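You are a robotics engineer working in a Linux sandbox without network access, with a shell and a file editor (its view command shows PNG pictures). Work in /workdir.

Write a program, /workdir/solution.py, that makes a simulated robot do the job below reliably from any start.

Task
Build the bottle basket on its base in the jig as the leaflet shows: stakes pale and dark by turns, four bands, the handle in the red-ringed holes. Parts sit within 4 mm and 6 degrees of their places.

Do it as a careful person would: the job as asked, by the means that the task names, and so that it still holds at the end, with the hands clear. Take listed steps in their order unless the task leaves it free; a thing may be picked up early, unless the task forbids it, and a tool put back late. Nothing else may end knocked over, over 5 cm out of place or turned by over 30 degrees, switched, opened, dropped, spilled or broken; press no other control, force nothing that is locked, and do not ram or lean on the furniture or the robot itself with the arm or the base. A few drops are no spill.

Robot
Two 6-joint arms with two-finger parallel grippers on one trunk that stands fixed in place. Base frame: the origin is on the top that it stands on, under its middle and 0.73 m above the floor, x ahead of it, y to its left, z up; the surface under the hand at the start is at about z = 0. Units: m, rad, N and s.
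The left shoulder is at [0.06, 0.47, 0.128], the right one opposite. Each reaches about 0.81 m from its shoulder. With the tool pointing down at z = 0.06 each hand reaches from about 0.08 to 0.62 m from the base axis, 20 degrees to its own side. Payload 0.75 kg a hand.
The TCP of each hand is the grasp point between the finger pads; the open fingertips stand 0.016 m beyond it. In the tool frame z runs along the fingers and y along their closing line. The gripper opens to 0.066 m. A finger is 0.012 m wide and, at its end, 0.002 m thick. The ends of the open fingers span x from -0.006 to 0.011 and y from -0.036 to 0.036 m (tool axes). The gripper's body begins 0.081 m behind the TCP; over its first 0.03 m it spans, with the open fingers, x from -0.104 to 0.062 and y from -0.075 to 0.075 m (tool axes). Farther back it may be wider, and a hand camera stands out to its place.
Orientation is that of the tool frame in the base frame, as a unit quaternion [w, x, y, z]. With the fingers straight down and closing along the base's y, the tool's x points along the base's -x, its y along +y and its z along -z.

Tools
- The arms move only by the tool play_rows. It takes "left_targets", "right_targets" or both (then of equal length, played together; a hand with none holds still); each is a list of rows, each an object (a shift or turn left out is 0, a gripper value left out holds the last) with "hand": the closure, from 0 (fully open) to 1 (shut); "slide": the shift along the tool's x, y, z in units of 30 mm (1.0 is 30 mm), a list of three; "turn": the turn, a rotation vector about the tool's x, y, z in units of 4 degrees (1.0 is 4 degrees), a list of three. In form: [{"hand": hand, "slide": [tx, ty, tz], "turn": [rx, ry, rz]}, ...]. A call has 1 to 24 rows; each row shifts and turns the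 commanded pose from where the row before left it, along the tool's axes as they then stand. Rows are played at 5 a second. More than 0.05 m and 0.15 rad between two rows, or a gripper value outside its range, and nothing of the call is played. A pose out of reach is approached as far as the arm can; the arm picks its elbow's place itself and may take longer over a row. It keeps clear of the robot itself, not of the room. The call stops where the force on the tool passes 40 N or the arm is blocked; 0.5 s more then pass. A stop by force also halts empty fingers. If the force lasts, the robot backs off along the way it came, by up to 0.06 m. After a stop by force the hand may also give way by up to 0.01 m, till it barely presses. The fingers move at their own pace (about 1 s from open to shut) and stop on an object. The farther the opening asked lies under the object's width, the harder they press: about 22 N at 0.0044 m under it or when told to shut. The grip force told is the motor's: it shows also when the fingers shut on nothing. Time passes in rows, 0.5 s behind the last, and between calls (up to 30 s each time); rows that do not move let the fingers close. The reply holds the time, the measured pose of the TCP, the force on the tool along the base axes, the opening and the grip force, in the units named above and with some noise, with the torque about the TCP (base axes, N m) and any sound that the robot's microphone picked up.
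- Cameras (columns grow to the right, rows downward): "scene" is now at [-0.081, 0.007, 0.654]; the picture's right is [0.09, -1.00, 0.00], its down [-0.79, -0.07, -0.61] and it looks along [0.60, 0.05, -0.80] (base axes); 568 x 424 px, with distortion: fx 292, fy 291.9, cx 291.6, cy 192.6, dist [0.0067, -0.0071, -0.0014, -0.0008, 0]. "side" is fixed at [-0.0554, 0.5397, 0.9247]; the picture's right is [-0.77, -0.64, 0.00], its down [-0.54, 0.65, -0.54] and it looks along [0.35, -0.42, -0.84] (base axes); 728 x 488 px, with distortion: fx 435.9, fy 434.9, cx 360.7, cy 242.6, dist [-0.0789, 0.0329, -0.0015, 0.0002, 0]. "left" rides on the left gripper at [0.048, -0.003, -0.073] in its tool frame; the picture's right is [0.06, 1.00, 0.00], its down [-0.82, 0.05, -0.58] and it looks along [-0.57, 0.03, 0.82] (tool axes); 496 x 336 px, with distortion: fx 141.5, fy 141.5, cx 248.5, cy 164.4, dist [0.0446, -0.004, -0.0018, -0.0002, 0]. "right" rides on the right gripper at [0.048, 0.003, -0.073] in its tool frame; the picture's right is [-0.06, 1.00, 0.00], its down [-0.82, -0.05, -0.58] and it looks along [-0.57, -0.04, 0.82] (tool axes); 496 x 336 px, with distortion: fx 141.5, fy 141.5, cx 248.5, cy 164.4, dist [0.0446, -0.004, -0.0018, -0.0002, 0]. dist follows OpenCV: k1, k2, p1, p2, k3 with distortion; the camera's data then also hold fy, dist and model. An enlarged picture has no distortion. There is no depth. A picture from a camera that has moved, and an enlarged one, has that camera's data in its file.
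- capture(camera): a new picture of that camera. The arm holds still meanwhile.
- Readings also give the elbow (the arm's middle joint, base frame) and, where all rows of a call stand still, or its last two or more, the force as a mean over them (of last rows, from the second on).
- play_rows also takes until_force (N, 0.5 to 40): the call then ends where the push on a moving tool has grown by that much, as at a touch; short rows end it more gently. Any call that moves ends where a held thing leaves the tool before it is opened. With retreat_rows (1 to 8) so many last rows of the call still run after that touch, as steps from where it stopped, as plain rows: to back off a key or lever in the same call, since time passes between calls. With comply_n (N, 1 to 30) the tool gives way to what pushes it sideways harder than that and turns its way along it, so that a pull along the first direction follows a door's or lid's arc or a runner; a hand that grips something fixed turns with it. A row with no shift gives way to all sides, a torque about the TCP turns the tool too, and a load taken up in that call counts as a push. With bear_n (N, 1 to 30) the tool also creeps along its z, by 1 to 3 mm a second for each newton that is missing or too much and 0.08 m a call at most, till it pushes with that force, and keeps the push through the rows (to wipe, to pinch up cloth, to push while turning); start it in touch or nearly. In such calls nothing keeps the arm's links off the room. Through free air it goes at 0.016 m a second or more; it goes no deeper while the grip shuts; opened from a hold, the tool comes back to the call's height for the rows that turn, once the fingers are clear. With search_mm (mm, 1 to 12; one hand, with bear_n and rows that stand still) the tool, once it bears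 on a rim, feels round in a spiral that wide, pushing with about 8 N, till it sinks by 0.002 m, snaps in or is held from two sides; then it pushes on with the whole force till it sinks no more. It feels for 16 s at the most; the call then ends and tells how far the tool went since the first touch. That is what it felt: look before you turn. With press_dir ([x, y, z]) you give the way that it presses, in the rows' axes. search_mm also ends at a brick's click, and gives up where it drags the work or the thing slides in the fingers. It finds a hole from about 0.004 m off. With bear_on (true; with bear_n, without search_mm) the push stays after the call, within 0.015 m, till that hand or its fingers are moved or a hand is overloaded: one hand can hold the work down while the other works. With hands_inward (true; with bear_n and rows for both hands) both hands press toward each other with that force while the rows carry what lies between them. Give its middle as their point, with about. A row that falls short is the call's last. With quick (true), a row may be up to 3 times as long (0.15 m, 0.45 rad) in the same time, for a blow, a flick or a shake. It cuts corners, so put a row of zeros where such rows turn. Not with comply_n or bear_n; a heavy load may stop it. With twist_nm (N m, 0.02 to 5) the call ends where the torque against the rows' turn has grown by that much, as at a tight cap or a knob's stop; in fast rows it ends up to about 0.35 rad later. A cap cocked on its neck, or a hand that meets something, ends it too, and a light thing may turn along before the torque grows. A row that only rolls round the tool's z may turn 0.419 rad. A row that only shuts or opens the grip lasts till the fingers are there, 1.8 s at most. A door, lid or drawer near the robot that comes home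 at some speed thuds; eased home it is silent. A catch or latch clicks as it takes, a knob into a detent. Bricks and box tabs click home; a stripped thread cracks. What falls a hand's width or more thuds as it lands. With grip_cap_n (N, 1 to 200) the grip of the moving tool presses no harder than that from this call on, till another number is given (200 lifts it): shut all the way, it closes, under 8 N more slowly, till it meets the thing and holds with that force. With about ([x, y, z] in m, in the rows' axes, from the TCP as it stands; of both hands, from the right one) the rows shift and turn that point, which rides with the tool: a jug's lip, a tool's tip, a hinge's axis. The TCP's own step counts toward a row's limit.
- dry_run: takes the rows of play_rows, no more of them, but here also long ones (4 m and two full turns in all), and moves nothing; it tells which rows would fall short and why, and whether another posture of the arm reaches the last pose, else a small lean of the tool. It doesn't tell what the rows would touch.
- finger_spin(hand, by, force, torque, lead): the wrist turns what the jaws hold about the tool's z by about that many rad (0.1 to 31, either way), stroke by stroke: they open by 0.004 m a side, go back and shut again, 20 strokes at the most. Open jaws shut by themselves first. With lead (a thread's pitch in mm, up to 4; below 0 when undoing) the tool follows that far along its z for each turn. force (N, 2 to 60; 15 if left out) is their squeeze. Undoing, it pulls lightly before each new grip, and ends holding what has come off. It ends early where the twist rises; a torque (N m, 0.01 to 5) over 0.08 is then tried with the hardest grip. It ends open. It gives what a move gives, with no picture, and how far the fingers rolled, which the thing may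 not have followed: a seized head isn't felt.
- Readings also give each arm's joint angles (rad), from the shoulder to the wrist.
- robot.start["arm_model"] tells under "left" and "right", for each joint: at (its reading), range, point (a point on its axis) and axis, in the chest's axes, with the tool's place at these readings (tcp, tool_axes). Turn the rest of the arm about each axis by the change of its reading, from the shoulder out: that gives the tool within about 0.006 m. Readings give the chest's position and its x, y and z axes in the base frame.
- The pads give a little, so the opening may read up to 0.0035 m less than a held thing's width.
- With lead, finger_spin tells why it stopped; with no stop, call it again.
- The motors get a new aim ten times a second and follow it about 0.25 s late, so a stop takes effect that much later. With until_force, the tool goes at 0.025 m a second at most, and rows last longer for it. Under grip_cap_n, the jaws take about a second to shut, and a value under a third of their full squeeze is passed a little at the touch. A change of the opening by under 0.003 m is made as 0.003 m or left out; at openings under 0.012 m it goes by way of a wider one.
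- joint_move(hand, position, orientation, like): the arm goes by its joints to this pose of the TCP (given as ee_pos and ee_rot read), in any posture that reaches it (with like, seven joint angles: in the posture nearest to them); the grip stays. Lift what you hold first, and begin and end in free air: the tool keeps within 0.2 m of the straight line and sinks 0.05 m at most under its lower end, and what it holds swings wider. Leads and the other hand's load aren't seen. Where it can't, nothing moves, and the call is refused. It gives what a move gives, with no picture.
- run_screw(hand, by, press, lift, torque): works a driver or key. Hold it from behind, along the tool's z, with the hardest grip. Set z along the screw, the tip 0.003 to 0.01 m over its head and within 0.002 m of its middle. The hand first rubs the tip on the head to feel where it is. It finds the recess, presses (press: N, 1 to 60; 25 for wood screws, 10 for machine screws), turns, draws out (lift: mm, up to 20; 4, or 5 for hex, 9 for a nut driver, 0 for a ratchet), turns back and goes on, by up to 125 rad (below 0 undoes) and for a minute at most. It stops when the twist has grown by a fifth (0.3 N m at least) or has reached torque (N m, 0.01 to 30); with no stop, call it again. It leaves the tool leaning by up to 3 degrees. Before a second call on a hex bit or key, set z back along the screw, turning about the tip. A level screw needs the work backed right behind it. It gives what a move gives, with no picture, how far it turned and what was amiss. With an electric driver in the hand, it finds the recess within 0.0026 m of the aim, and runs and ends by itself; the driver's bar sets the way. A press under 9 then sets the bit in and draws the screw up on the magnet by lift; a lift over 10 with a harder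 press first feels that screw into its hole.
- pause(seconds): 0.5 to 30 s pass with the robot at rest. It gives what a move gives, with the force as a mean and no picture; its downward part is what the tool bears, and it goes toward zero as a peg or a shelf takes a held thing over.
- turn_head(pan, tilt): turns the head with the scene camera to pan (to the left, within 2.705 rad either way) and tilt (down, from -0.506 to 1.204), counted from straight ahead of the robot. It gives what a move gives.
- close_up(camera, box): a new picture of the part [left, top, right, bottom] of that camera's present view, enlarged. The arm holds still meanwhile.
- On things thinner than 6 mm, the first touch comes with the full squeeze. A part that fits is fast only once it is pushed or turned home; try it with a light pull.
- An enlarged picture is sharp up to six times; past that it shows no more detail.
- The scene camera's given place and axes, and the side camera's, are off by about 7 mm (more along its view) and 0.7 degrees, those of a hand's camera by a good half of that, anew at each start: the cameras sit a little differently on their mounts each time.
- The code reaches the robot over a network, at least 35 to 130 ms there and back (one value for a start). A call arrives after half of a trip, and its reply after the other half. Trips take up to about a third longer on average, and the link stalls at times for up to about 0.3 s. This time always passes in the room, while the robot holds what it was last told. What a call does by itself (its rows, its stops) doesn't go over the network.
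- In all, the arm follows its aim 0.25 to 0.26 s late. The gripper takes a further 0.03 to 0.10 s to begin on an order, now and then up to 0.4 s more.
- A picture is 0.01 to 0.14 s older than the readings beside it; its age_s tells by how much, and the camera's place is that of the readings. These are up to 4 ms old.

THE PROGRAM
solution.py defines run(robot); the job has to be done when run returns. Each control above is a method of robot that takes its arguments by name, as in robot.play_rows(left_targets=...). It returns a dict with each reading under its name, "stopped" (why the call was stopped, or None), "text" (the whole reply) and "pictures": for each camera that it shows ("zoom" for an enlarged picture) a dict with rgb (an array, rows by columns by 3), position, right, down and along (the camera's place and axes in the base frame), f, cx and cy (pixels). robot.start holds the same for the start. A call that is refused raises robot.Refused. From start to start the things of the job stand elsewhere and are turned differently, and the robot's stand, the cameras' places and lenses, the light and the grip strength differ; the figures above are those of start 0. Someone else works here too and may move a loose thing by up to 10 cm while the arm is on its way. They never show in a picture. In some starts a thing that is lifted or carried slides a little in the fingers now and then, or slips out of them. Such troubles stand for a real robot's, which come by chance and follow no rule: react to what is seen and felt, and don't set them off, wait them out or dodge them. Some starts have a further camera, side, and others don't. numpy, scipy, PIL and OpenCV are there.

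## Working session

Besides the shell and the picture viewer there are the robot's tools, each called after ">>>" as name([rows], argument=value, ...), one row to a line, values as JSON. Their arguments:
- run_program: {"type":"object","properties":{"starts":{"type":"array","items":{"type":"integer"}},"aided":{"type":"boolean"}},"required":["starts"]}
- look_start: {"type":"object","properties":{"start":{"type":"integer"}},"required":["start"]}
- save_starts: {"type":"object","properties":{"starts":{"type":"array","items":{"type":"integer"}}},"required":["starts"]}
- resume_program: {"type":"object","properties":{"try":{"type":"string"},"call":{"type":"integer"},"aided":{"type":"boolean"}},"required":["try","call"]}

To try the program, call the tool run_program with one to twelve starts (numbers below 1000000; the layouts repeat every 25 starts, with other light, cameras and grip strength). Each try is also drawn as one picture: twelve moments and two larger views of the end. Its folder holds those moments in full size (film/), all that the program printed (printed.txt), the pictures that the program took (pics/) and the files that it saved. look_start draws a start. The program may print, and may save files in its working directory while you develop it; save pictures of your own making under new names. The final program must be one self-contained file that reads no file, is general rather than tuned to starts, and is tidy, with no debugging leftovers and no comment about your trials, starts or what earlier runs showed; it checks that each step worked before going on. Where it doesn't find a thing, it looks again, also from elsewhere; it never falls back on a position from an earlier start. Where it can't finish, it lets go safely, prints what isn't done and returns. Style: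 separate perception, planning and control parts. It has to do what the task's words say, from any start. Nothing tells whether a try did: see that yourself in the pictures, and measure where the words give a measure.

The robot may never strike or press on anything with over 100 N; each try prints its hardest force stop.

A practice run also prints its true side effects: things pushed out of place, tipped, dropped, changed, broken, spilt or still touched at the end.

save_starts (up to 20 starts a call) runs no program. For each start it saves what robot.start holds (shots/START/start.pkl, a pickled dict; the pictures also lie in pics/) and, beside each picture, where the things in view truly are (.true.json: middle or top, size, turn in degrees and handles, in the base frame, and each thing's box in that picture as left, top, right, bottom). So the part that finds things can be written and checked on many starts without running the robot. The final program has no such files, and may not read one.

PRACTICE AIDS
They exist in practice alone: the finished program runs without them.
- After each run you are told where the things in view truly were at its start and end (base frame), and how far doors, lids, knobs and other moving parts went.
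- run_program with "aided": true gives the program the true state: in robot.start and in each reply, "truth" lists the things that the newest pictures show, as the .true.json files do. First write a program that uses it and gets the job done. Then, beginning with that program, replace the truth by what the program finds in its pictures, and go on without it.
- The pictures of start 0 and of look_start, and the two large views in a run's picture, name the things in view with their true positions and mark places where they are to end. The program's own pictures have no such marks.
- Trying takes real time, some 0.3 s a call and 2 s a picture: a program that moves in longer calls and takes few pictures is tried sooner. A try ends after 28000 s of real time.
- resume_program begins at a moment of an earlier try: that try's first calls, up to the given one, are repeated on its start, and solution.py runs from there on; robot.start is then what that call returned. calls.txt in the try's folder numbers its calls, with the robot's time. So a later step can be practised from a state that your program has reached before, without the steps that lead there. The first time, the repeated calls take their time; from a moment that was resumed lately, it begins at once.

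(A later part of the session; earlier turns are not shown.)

```bash
cd /workdir && wc -l src/*.py && cat src/60_job.py
```

```text
   263 src/10_geometry.py
    89 src/20_calibration.py
   125 src/30_perception_base.py
   307 src/32_perception_rods.py
    88 src/34_perception_bands.py
   333 src/40_planning.py
   298 src/50_control.py
   652 src/60_job.py
  2155 total


# ======================================================================================
# The job
# ======================================================================================

def search_offsets(step):
    """Level offsets to try after misses: none at first, then ever wider round about."""
    return [np.zeros(3)] * 3 + [step * np.sqrt(1 + k / 3) * heading(2.4 * k) for k in range(10)]


class Workshop:
    """The robot, what it knows of the table, and the moves that all steps share."""

    def __init__(self, robot):
        self.link = Link(robot)
        self.arms = [Arm(self.link, side) for side in ("left", "right")]
        self.head = Head(self.link)
        self.scene = Scene([arm.reach.shoulder for arm in self.arms])
        self.middle = np.array([0.35, 0.04, 0.04])      # where the head looks to see the work

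    def arms_near(self, point):
        return sorted(self.arms, key=lambda arm: np.linalg.norm(arm.reach.shoulder - point))

    def travel(self, arm, target):
        """Takes an arm to a pose, with the other one out of its way."""
        for other in self.arms:
            if other is not arm:
                self.park(other)
        arm.travel(target, self.scene.pillars())

    def lift_clear(self, arm):
        lowest = apply(arm.pose, arm.shape)[:, 2].min()
        if lowest < STAKE_TOP + 0.01:
            arm.rise(STAKE_TOP + 0.02 - lowest)

    def park(self, arm):
        target = parking_pose(arm.reach)
        if np.linalg.norm(arm.pose[:3, 3] - target[:3, 3]) > 0.05:
            self.lift_clear(arm)
            arm.travel(target, self.scene.pillars())

    def clear_view(self):
        for arm in self.arms:
            self.park(arm)

    def put_back(self, arm):
        """Returns what a hand holds to where it was taken."""
        load = arm.load
        tool = arm.placing(load.origin)
        edge = shifted(tool, load.depth * UP)
        feet = apply(load.held, load.outline[load.outline[:, 2] < load.outline[:, 2].min() + 0.001])
        self.lift_clear(arm)
        self.travel(arm, shifted(edge, 0.02 * UP))
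        if load.depth:
            any(arm.pass_edge(shifted(edge, offset), feet) for offset in search_offsets(0.001))
        arm.descend(tool, (0.008, 0.002), free=False)
        arm.grip(0.02)
        if load.returned is not None:
            load.returned()

    def free_hands(self):
        for arm in self.arms:
            if arm.load is not None:
                self.put_back(arm)
        self.clear_view()

    def give_up(self):
        """Lets go of what the hands hold without dropping it, and takes them away."""
        with suppress(Trouble):
            self.free_hands()
        for arm in self.arms:
            with suppress(Trouble):
                if arm.load is not None:
                    arm.feel_down()
                    arm.grip(0.02)
                self.park(arm)

    def persist(self, tries, step, *arguments):
        """Runs a step. After a trouble it frees the hands and runs it again, so many times at most."""
        for _ in range(tries - 1):
            try:
                return step(*arguments)
            except Trouble as trouble:
                print(f"Trying again, because {trouble}.")
                note("TROUBLE", ncall(), trouble)  # dev
                self.free_hands()
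        return step(*arguments)

    def measure_load(self, arm, measure, spots, points):
        """Measures the load at one tool pose after another, till two results agree at its points.

        What was known before counts as a first result.
        """
        results = [arm.load.held]
        for spot in spots:
            arm.move(spot)
            seen = measure(arm)
            if seen is not None:
                held = inverse(arm.pose) @ seen
                if any(np.abs(apply(held, points) - apply(old, points)).max() < 0.0016 for old in results):
                    arm.load.held = held
                    return
                results.append(held)
            note("AGAIN", end=" ")  # dev
        raise Trouble(f"the {arm.load.name} is not seen clearly in the fingers")

    def head_views(self):
        """The head's view of the table's middle, then views turned to either side."""
        for aside in (0.0, 0.3, -0.3):
            self.head.face(self.middle + (-0.2 * abs(aside), aside, 0))
            yield self.head.survey()

    def look_from_head(self, points, margin):
        """An enlarged picture from the direction in which the head camera was levelled."""
        self.head.face(self.middle)
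        return self.head.look(points, margin)

    def look_at_basket(self):
        self.clear_view()
        outline = self.scene.base.outline
        return self.look_from_head(np.vstack([outline, at_height(outline, STAKE_TOP)]), 0.012)

    def find_base(self):
        for view in self.head_views():
            for guess in base_candidates(view):
                found = find_base(self.head.look(Base(guess, 0.0).outline), guess)
                if found:
                    self.scene.base, placed = found
                    self.head.correction = inverse(placed.given) @ placed.frame
                    self.middle = self.head.target
                    return
        raise Trouble("the base was not found")

    def find_holder(self, shade):
        """The feet of the rods that stand in a rack or in the handle's block."""
        for view in self.head_views():
            feet, _ = find_uprights(view, shade, self.scene.base.centre, 0.42, 0.003)
            near = self.head.look(np.vstack([circle(feet.mean(0) + z * UP, 0.08) for z in (0, 0.15)]))
            feet, score = find_uprights(near, shade, feet.mean(0), 0.03, 0.001)
            note(shade, mm(feet.mean(0) - self.scene.base.centre), score)  # dev
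            if score > 0.5:
                return feet
        raise Trouble(f"the {shade} rods were not found")

    def survey(self):
        scene = self.scene
        self.clear_view()
        self.find_base()
        scene.table = table_corners(self.head.survey())
        for arm in self.arms:
            arm.reach.keep_within(scene.table)
        note(scene.base, scene.table)  # dev
        for shade in STAKE_HOLES:
            scene.racks[shade] = self.find_holder(shade)
            scene.racked[shade] = set(range(len(scene.racks[shade])))
        scene.block = self.find_holder("handle")
        scene.handle = standing_handle(*scene.block)

    def sight_holes(self, arm, view, search=False):
        """Refines the arm's model by the empty holes in its view. Returns the corrected view."""
        base = self.scene.base
        if search:
            ring, _ = match_hole_ring(view, base.centre, base.angle + np.radians(np.arange(-10, 11, 2.5)))
            marks, seen = locate_holes(view, base.holes, ring, 0.005)
            if len(marks) >= 6:
                view = arm.model.learn(arm.joints, view, marks, seen, keep=False)
        empty = base.holes[[k for k in range(HOLE_COUNT) if k not in self.scene.stakes]]
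        marks, seen = locate_holes(view, empty, empty, 0.004)
        if len(marks) == 0:
            return view
        note("(%d %.1f)" % (len(marks), 1e3 * np.linalg.norm((seen - marks).mean(0))), end=" ")  # dev
        arm.sightings += len(marks)
        return arm.model.learn(arm.joints, view, marks, seen)

    def calibrate(self, arm):
        base = self.scene.base
        basket = pillar(base.centre, BASE_RADIUS, STAKE_TOP)
        for view in SURVEY_VIEWS:
            target = viewing_pose(arm.reach, base.centre, view, [basket, *self.scene.pillars()])
            if target is not None:
                self.travel(arm, target)
                self.sight_holes(arm, arm.look(base.outline), search=arm.sightings < 36)
        note("\n", arm.side, mm(arm.model.values))  # dev
        if arm.sightings < 50:
            raise Trouble(f"the {arm.side} hand's camera did not find the holes")

    def nudge(self, point, direction):
        """Pushes whatever stands out beyond a point back to it, with the pad of one finger."""
        for arm in self.arms_near(point):
            tool = plan_nudge(arm.reach, point, direction, self.scene.stake_pillars())
            if tool is None:
                continue
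            lift = STAKE_TOP + 0.025 - point[2]
            arm.grip(FULL_OPENING)
            self.travel(arm, shifted(tool, lift * UP))
            arm.descend(tool, np.linspace(lift, 0, 7)[1:])
            pad = apply(arm.pose, (0, 0, FINGER_END - 0.003))
            note("nudge", arm.side, mm(pad - point - 0.021 * direction), end=" ")  # dev
            arm.grip(2 * (pad - point) @ direction)
            arm.grip(FULL_OPENING)
            arm.rise(lift, 0.012)
            return
        note("NONUDGE", end=" ")  # dev


class StakeWork:
    """Takes stakes from their racks and stands them in the base."""

    OUTLINE = shaft(0.0, STAKE_LENGTH)[::3]

    def __init__(self, shop):
        self.shop, self.scene = shop, shop.scene
        self.attempts = Counter()       # by shade and place in the rack

    def set_all(self, shade):
        arm = self.shop.arms_near(self.scene.racks[shade].mean(0))[0]
        holes = self.scene.base.holes
        order = sorted(STAKE_HOLES[shade], key=lambda k: -np.linalg.norm(holes[k] - arm.reach.shoulder))
        self.locate_rack(arm, shade)
        for _ in range(3):
            for index in order:
                if index not in self.scene.stakes:
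                    self.shop.persist(3, self.set_one, arm, shade, index)
                    checkpoint()  # dev
            self.check()
            if self.scene.stakes >= set(order):
                return
        raise Trouble(f"not all {shade} stakes stand")

    def locate_rack(self, arm, shade):
        """Corrects the rack's place by the camera of the hand that will take from it."""
        middle = self.scene.racks[shade].mean(0)
        for swivel in (0, 25, -25):
            target = viewing_pose(arm.reach, at_height(middle, 0.07), (swivel, 35, 2, 0.0, 0.25),
                                  self.scene.pillars())
            if target is None:
                continue
            self.shop.travel(arm, target)
            view = arm.look(np.vstack([circle(middle + z * UP, 0.075) for z in (0.02, 0.14)]))
            feet, score = match_uprights(view, shade, self.scene.racks[shade], 0.012, 0.001,
                                         np.radians(np.arange(-6, 7, 2)))
            note("rack", shade, mm(feet.mean(0) - middle), score)  # dev
            if score > 0.5:
                self.scene.racks[shade] = feet
                return

    def set_one(self, arm, shade, index):
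        note("\n%d" % ncall(), shade, index, end=" ")  # dev
        hole = self.scene.base.holes[index]
        self.take_racked(arm, shade, hole)
        self.insert(arm, hole)
        self.scene.stakes.add(index)

    def take_racked(self, arm, shade, hole):
        """Draws the nearest stake out of its rack."""
        scene, feet = self.scene, self.scene.racks[shade]
        if not scene.racked[shade]:
            raise Trouble(f"no {shade} stake is left in the rack")
        slot = min(scene.racked[shade],
                   key=lambda k: (self.attempts[shade, k], np.linalg.norm(feet[k] - arm.reach.shoulder)))
        self.attempts[shade, slot] += 1
        top = at_height(feet[slot], RACK_FLOOR + STAKE_LENGTH)
        others = [p for p in scene.pillars() if p != pillar(top, STAKE_RADIUS, top[2])]
        plan = plan_stake(arm.reach, top, hole, others)
        if plan is None:
            raise Trouble("a stake or its hole is out of reach")
        hold, frame = plan
        arm.grip(0.020)
        for aside in (0.0, 0.012, -0.012):
            self.shop.travel(arm, shifted(frame @ hold, 0.036 * UP + aside * frame[:3, 1]))
            seen = self.measure_racked(arm, frame)
            load = Load(f"{shade} stake", self.OUTLINE, 2 * STAKE_RADIUS, pose(seen.frame[:3, 3], frame[:3, :3]),
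                        RACK_TOP - RACK_FLOOR, partial(scene.racked[shade].add, slot))
            if seen.shows() and arm.pinch(load, hold):
                break
        else:
            raise Trouble(f"a {shade} stake could not be gripped")
        scene.racked[shade].remove(slot)
        arm.move(shifted(arm.pose, 0.03 * UP), 0.008)
        arm.move(carrying_pose(arm.reach, frame, load.held, STAKE_TOP + 0.014))

    def measure_racked(self, arm, frame):
        view = arm.look(apply(frame, [(0, 0.015, 0.02), (0, -0.015, 0.02), (0, 0, -0.09)]))
        features = [Rod(shaft(0.006, 0.08), (0.006, 0.005)), End(TOP, UP, (0.006, 0.001))]
        seen = max((measure_part(frame @ pose((ahead, 0, 0)), (0.004, 0.004, 0.001, 0.015, 0.015, 0.001),
                                 [(view, features, 1)]) for ahead in ticks_within(0.012, 0.004)),
                   key=lambda found: found.scores.min())
        note("racked", mm((inverse(frame) @ seen.frame)[:3, 3]), seen.scores, seen.misfit, end=" ")  # dev
        return seen

    def look_at_held(self, arm):
        return arm.look(apply(arm.carried, [(0, 0, 0.012), (-0.025, 0, -0.14), (0.02, 0, -0.126)]))

    def measure_held(self, arm):
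        """The held stake's frame, as the hand's camera shows it over the base, or None."""
        view = self.shop.sight_holes(arm, self.look_at_held(arm))
        features = [End(TOP, UP, (0.008, 0.002)), Rod(shaft(0.07, 0.11), (0.004, 0.006)),
                    End(TIP, -UP, (0.016, 0.0006))]
        seen = measure_part(arm.carried, (0.002, 0.001, 0.004, 0.02, 0.05, 0.001), [(view, features, 1)])
        note("held", mm(apply(inverse(arm.carried) @ seen.frame, [TOP, TIP]) - [TOP, TIP]), seen.scores, seen.misfit, end=" ")  # dev
        return seen.frame if seen.shows() else None

    def has_entered(self, arm):
        """Whether the tip is down in the hole, rather than the stake pushed up through the fingers."""
        seen = measure_part(arm.carried, (1e-4, 1e-4, 0.01, 1e-4, 1e-4, 1e-4),
                            [(self.look_at_held(arm), [End(TOP, UP, (0.009, 0.001))], 1)])
        note("slid", mm((inverse(arm.carried) @ seen.frame)[2, 3]), seen.scores, end=" ")  # dev
        return max(apply(frame, TIP)[2] for frame in (seen.frame, arm.carried)) < BASE_TOP - 0.004

    def insert(self, arm, hole):
        """Carries a stake into the ring, measures it there, and lets it down into its hole."""
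        scene, load = self.scene, arm.load
        stance = stance_at_hole(arm.reach, hole, inverse(load.held), scene.pillars()) \
            or stance_at_hole(arm.reach, hole, inverse(load.held), scene.pillars(), spare=False)
        if stance is None:
            raise Trouble("a hole is out of reach")
        axes = stance[1][:3, :3]
< truncated lines 329-379 >
...       outward = [level(top - centre) for top in self.find_tops(self.shop.look_at_basket()).values()]
            outward = [unit(v) for v in outward if np.linalg.norm(v) > HOLE_CIRCLE + 0.0018]
            if not outward:
                return
            for direction in outward:
                point = centre + (HOLE_CIRCLE + STAKE_RADIUS - 0.0015) * direction
                self.shop.nudge(at_height(point, STAKE_TOP - 0.012), -direction)


class BandWork:
    """Lays the bands round the stakes."""

    OUTLINE = np.vstack([band_wall(24, 0.0), band_wall(24, BAND_HEIGHT)])
    SEEN = 0.4                  # the least score of a band that is believed

    def __init__(self, shop, stakes):
        self.shop, self.scene, self.stakes = shop, shop.scene, stakes

    def set_next(self):
        colour = BAND_ORDER[self.scene.layers]
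        note("\n%d" % ncall(), colour, end=" ")  # dev
        self.stakes.gather()
        arm, plan = self.choose(self.find(colour))
        self.take(arm, plan, colour)
        self.slip_over(arm, plan)
        arm.move(arm.placing(plan.place), 0.006)
        note("let go", mm(arm.carried[:3, 3] - self.scene.base.centre), end=" ")  # dev
        arm.grip(0.009)
        arm.rise(STAKE_TOP + 0.01 - plan.place[2, 3], 0.012)
        self.centre_top_band()
        self.scene.layers += 1

    def find(self, colour):
        """The frame of a band of this colour on the table. Notes where the others lie."""
        scene = self.scene
        self.shop.clear_view()
        for view in self.shop.head_views():
            scene.loose_bands = []
            for middle, score in band_candidates(view, scene.base.centre - (0.1, 0, 0)):
                if score < 0.6 or np.linalg.norm(middle - scene.base.centre) < JIG_RADIUS:
                    continue
                near = self.shop.head.look(circle(middle, 0.095))
                frame, score = fit_band([near], pose(middle), TOP, (0.004, 0.004, 0.0005, 0.003, 0.003, 0.001))
                if score > self.SEEN:
                    scene.loose_bands.append((band_colour(near, frame), level(frame[:3, 3])))
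            note([(c, mm(m[:2])) for c, m in scene.loose_bands], end=" ")  # dev
            for k in np.argsort([middle[1] for _, middle in scene.loose_bands]):
                if scene.loose_bands[k][0] == colour:
                    return pose(scene.loose_bands.pop(k)[1])
        raise Trouble(f"no {colour} band was found")

    def choose(self, lying):
        for arm in self.shop.arms_near(lying[:3, 3]):
            plan = plan_band(arm.reach, self.scene, lying)
            if plan is not None:
                return arm, plan
        raise Trouble("a band is out of reach")

    def take(self, arm, plan, colour):
        """Lifts a band by its wall."""
        frame = plan.pick
        self.shop.travel(arm, shifted(frame @ plan.hold, 0.09 * UP))
        arm.grip(0.03)
        view = arm.look(apply(frame, circle(TOP, 0.09)))
        seen, score = fit_band([view], frame, TOP, (0.008, 0.008, 0.002, 0.01, 0.01, 0.001),
                               apply(arm.pose, arm.shape))
        note(arm.side, "lying", mm(seen[:3, 3] - frame[:3, 3]), score, end=" ")  # dev
        if score < self.SEEN:
            raise Trouble(f"the {colour} band is no longer where it lay")
        frame = shifted(frame, level(seen[:3, 3] - frame[:3, 3]))
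        if not arm.pinch(Load(f"{colour} band", self.OUTLINE, BAND_WALL, frame), plan.hold):
            raise Trouble(f"the {colour} band was not gripped")
        arm.rise(0.03, 0.01)
        arm.rise(STAKE_TOP, 0.03)

    def measure_held(self, plan, arm):
        """The held band's frame, as the head's camera shows it and the hand's refines it, or None."""
        rim = apply(arm.carried, circle(BAND_HEIGHT / 2 * UP, 0.085))
        near, far = arm.look(rim), self.shop.look_from_head(rim, 0.01)
        gripper = apply(arm.pose, gripper_surface(BAND_WALL))
        rough, score = fit_band([far], arm.carried, plan.pinch, (0.002, 0.001, 0.002, 0.05, 0.04, 0.06), gripper)
        seen, fine = fit_band([near], rough, plan.pinch, (0.0015, 0.001, 0.0015, 0.01, 0.01, 0.015), gripper)
        note("held", mm(rough[:3, 3] - arm.carried[:3, 3]), np.degrees(turn_vector(inverse(arm.carried) @ rough)), score, mm(seen[:3, 3] - rough[:3, 3]), np.degrees(turn_vector(inverse(rough) @ seen)), fine, end=" ")  # dev
        if score < self.SEEN:
            return None
        return seen if fine > self.SEEN else rough

    def slip_over(self, arm, plan):
        """Brings the band's lower rim down past the tops of all stakes."""
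        entry = pose(at_height(plan.place[:3, 3], STAKE_TOP), plan.place[:3, :3])
        self.shop.travel(arm, arm.placing(shifted(entry, 0.028 * UP)))
        offset = np.zeros(3)
        for _ in range(5):
            spots = (arm.placing(shifted(entry, by * UP)) for by in (0.028, 0.022, 0.034, 0.025, 0.031))
            self.shop.measure_load(arm, partial(self.measure_held, plan), spots, self.OUTLINE)
            target = arm.placing(shifted(entry, offset))
            arm.line_up(shifted(target, 0.007 * UP), arm.load.held[:3, 3], 0.001)
            arm.descend(target, (0.002, -0.003, -0.008, -0.014), free=False)
            seen = self.measure_held(plan, arm)
            seen = arm.carried if seen is None else seen
            if apply(seen, band_wall(24, 0.0))[:, 2].max() < STAKE_TOP - 0.005:
                return
            note("CAUGHT\n    ", end="")  # dev
            offset = 0.5 * offset - 0.002 * unit(level(seen[:3, 2] - arm.carried[:3, 2]) + 1e-9)
            arm.load.held = inverse(arm.pose) @ seen
            arm.rise(0.04, 0.01)
        raise Trouble("a band does not pass the stakes")

    def centre_top_band(self):
        """Checks that the newest band lies on the stack and pushes it to the middle."""
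        seat = at_height(self.scene.base.centre, BASE_TOP + self.scene.layers * BAND_HEIGHT)
        for left in reversed(range(4)):
            seen, score = fit_band([self.shop.look_at_basket()], pose(seat), TOP,
                                   (0.004, 0.004, 0.0003, 0.003, 0.003, 0.001))
            offset = level(seen[:3, 3] - seat)
            note("\n    seated", mm(offset), score, truth_near(self.shop.link, "band", seat), end=" ")  # dev
            if score < self.SEEN or np.linalg.norm(offset) > 0.011:
                raise Trouble("a band has not come down on the stack")
            if np.linalg.norm(offset) < 0.002 or self.scene.layers == 0 or not left:
                return
            self.shop.nudge(seat + BAND_OUTSIDE * unit(offset) + (BAND_HEIGHT - 0.005) * UP, -unit(offset))


class HandleWork:
    """Stands the handle in the red-ringed holes."""

    OUTLINE = np.vstack([shaft(0, LEG_LENGTH)[::3], shaft(0, LEG_LENGTH, HANDLE_SPAN)[::3], arch(0, 180, 15)])
    FAR_ARCH = [Rod(arch(110, 175), (0.008, 0.008)), Rod(arch(60, 110), (0.005, 0.005))]

    def __init__(self, shop):
        self.shop, self.scene = shop, shop.scene

    def set(self):
        note("\n%d" % ncall(), "handle", end=" ")  # dev
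        arm, standing, hold, seat = self.choose()
        self.take(arm, standing, hold)
        self.insert(arm, seat)
        arm.grip(0.02)
        arm.move(arm.pose @ pose((0, 0, -0.045)), 0.01)
        self.scene.handle = seat

    def choose(self):
        """An arm, the handle's frame in its block, the hold on it, and its frame in the basket."""
        for arm in self.shop.arms_near(self.scene.block.mean(0)):
            near, far = sorted(self.scene.block, key=lambda foot: np.linalg.norm(foot - arm.reach.shoulder))
            for standing in (standing_handle(near, far), standing_handle(far, near)):
                plan = plan_handle(arm.reach, self.scene, standing)
                if plan is not None:
                    return (arm, standing, *plan)
        raise Trouble("the handle is out of reach")

    def take(self, arm, frame, hold):
        """Draws the handle out of its block."""
        arm.grip(FULL_OPENING)
        self.shop.travel(arm, shifted(frame @ hold @ pose((0, 0, -0.07)), 0.03 * UP))
        view = arm.look(apply(frame, 1.15 * self.OUTLINE))
        features = [Rod(shaft(0, 0.09), (0.015, 0.015)), Rod(shaft(0, 0.09, HANDLE_SPAN), (0.012, 0.012)),
                    Rod(arch(10, 70), (0.008, 0.008)), Rod(arch(70, 130), (0.005, 0.005))]
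        seen = measure_part(frame, (0.008, 0.008, 0.001, 0.02, 0.005, 0.06), [(view, features, 1)])
        note("standing", mm(seen.frame[:3, 3] - frame[:3, 3]), seen.scores, seen.misfit, end=" ")  # dev
        if not seen.shows(slice(3)):
            raise Trouble("the handle is not seen in its block")
        frame = pose(seen.frame[:3, 3], turn(bearing(seen.frame[:3, 0]) * UP))
        arm.grip(0.03)
        load = Load("handle", self.OUTLINE, 2 * STAKE_RADIUS, frame, BLOCK_TOP - RACK_FLOOR,
                    partial(setattr, self.scene, "handle", frame))
        if not arm.pinch(load, hold):
            raise Trouble("the handle was not gripped")
        self.scene.handle = None
        arm.rise(0.04, 0.008)
        arm.rise(0.1)
        self.measure_at(arm, arm.carried)

    def measure_at(self, arm, frame):
        spots = [arm.placing(shifted(frame, by * UP)) for by in (0, 0.012, 0.004, 0.016, 0.008)]
        self.shop.measure_load(arm, self.measure_held, spots, HANDLE_TIPS)

    def look_at_held(self, arm):
        return self.shop.look_from_head(apply(arm.carried, self.OUTLINE), 0.03)

    def measure_held(self, arm):
        """The held handle's frame, as the head's and the hand's camera show it, or None."""
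        far = self.look_at_held(arm)
        near = arm.look(apply(arm.carried, [(-0.02, 0, 0), (0.136, 0, -0.06), *circle(HANDLE_TIPS[0], 0.025),
                                            *circle(HANDLE_TIPS[1], 0.02)]))
        by_hand = [Rod(shaft(0.022, 0.123), (0.003, 0.005)), Rod(shaft(0.08, 0.123, HANDLE_SPAN), (0.007, 0.007)),
                   End(HANDLE_TIPS[1], -UP, (0.008, 0.0006))]
        by_head = [*self.FAR_ARCH, Rod(shaft(0, 0.1, HANDLE_SPAN), (0.006, 0.006))]
        doubt = 3 + 40 * np.linalg.norm(level(arm.carried[:3, 3] - self.scene.base.centre))   # of the head's view
        looks = [(near, by_hand, 1), (far, by_head, doubt), (near, [End(HANDLE_TIPS[0], -UP, (0.005, 0.0006))], 1)]
        guess = search_held_handle([far, near], arm.carried, arm.pose[:3, 1])
        seen = measure_part(guess, (0.0015, 0.0015, 0.002, 0.03, 0.04, 0.03), looks)
        note("held", mm(apply(inverse(arm.carried) @ seen.frame, [TOP, *HANDLE_TIPS]) - [TOP, *HANDLE_TIPS]), seen.scores, seen.misfit, end=" ")  # dev
        return seen.frame if seen.shows(slice(4)) else None

    def insert(self, arm, seat):
        """Lets the legs down inside the bands and into their holes."""
        ledges = BASE_TOP + BAND_HEIGHT * np.arange(len(BAND_ORDER), -1, -1)
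        above = shifted(seat, (STAKE_LENGTH + 0.012) * UP)
        self.shop.travel(arm, arm.placing(above))
        for offset in search_offsets(0.001):
            self.measure_at(arm, above)
            if all(self.pass_ledge(arm, shifted(seat, offset), z) for z in ledges):
                arm.descend(arm.placing(seat), (0.004, 0.001))
                return
            note("MISS\n    ", end="")  # dev
            arm.move(arm.placing(above), 0.008)
        raise Trouble("the handle does not go into its holes")

    def pass_ledge(self, arm, seat, z):
        """Takes the tips down past a band's upper rim or the base's top. Tells whether both got by."""
        note("\n    ledge", end=" ")  # dev
        target = arm.placing(shifted(seat, (z - HOLE_FLOOR) * UP))
        tips = apply(arm.load.held, HANDLE_TIPS)
        if not any(arm.pass_edge(target, tips, 0.0011 if z == BASE_TOP else 0.0015) for _ in range(2)):
            return False
        seen = measure_part(arm.carried, (0.001, 0.001, 0.004, 0.003, 0.04, 0.003),
                            [(self.look_at_held(arm), self.FAR_ARCH, 5)])
        note("seen", mm(apply(seen.frame, HANDLE_TIPS)[:, 2] - z), seen.scores, end=" ")  # dev
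        return seen.shows() and apply(seen.frame, HANDLE_TIPS)[:, 2].max() < z - 0.003

    def straighten(self):
        """Checks that the handle stands in its holes, and sets it upright if it leans."""
        seat = self.scene.handle
        features = [Rod(arch(65, 115), (0.012, 0.012)), Rod(arch(15, 65), (0.005, 0.003)),
                    Rod(arch(115, 165), (0.003, 0.005))]
        for tolerance in np.linspace(0.0038, 0.007, 14):
            self.shop.clear_view()
            view = self.shop.look_from_head(apply(seat, self.OUTLINE), 0.025)
            seen = measure_part(seat, (0.001, 0.008, 0.001, 0.05, 0.003, 0.003), [(view, features, 3)])
            note("\ncheck", mm(apply(inverse(seat) @ seen.frame, [TOP, CROWN]) - [TOP, CROWN]), seen.scores, seen.misfit)  # dev
            if not seen.shows():
                raise Trouble("the handle is not seen in the basket")
            if np.linalg.norm(apply(seen.frame, CROWN) - apply(seat, CROWN)) < tolerance:
                return
            self.centre_crown(seat)
        raise Trouble("the handle keeps leaning")

    def centre_crown(self, seat):
        """Closes the fingers loosely on either side of the handle's top."""
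        for arm in self.shop.arms_near(apply(seat, CROWN)):
            tool = plan_crown_hold(arm.reach, seat)
            if tool is not None:
                note("crown", arm.side)  # dev
                arm.grip(0.045)
                self.shop.travel(arm, shifted(tool, 0.04 * UP))
                arm.line_up(tool, TOP, 0.0006)
                arm.grip(0.0095)
                self.shop.link.call("pause", seconds=1.5)
                arm.grip(0.03)
                arm.rise(0.04)
                return


class Job:
    """The leaflet's steps, in their order."""

    def __init__(self, robot):
        self.shop = shop = Workshop(robot)
        stakes = StakeWork(shop)
        bands, handle = BandWork(shop, stakes), HandleWork(shop)
        self.steps = [("finding the parts", shop.survey)]
        self.steps += [(f"checking the {arm.side} arm", partial(shop.calibrate, arm)) for arm in shop.arms]
        self.steps += [(f"{shade} stakes", partial(stakes.set_all, shade)) for shade in STAKE_HOLES]
        self.steps += [(f"{colour} band", partial(shop.persist, 3, bands.set_next)) for colour in BAND_ORDER]
        self.steps += [("handle", partial(shop.persist, 3, handle.set)),
                       ("checking the handle", partial(shop.persist, 2, handle.straighten))]

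    def build(self):
        while self.steps:
            self.steps[0][1]()
            self.steps.pop(0)
            checkpoint()  # dev


def run(robot):
    job = Job(robot)
    restore(job)  # dev
    try:
        job.build()
        print("The basket is built.")
    except Trouble as trouble:
        job.shop.give_up()
        print(f"Stopped because {trouble}. Not done: {', '.join(name for name, _ in job.steps)}.")
```

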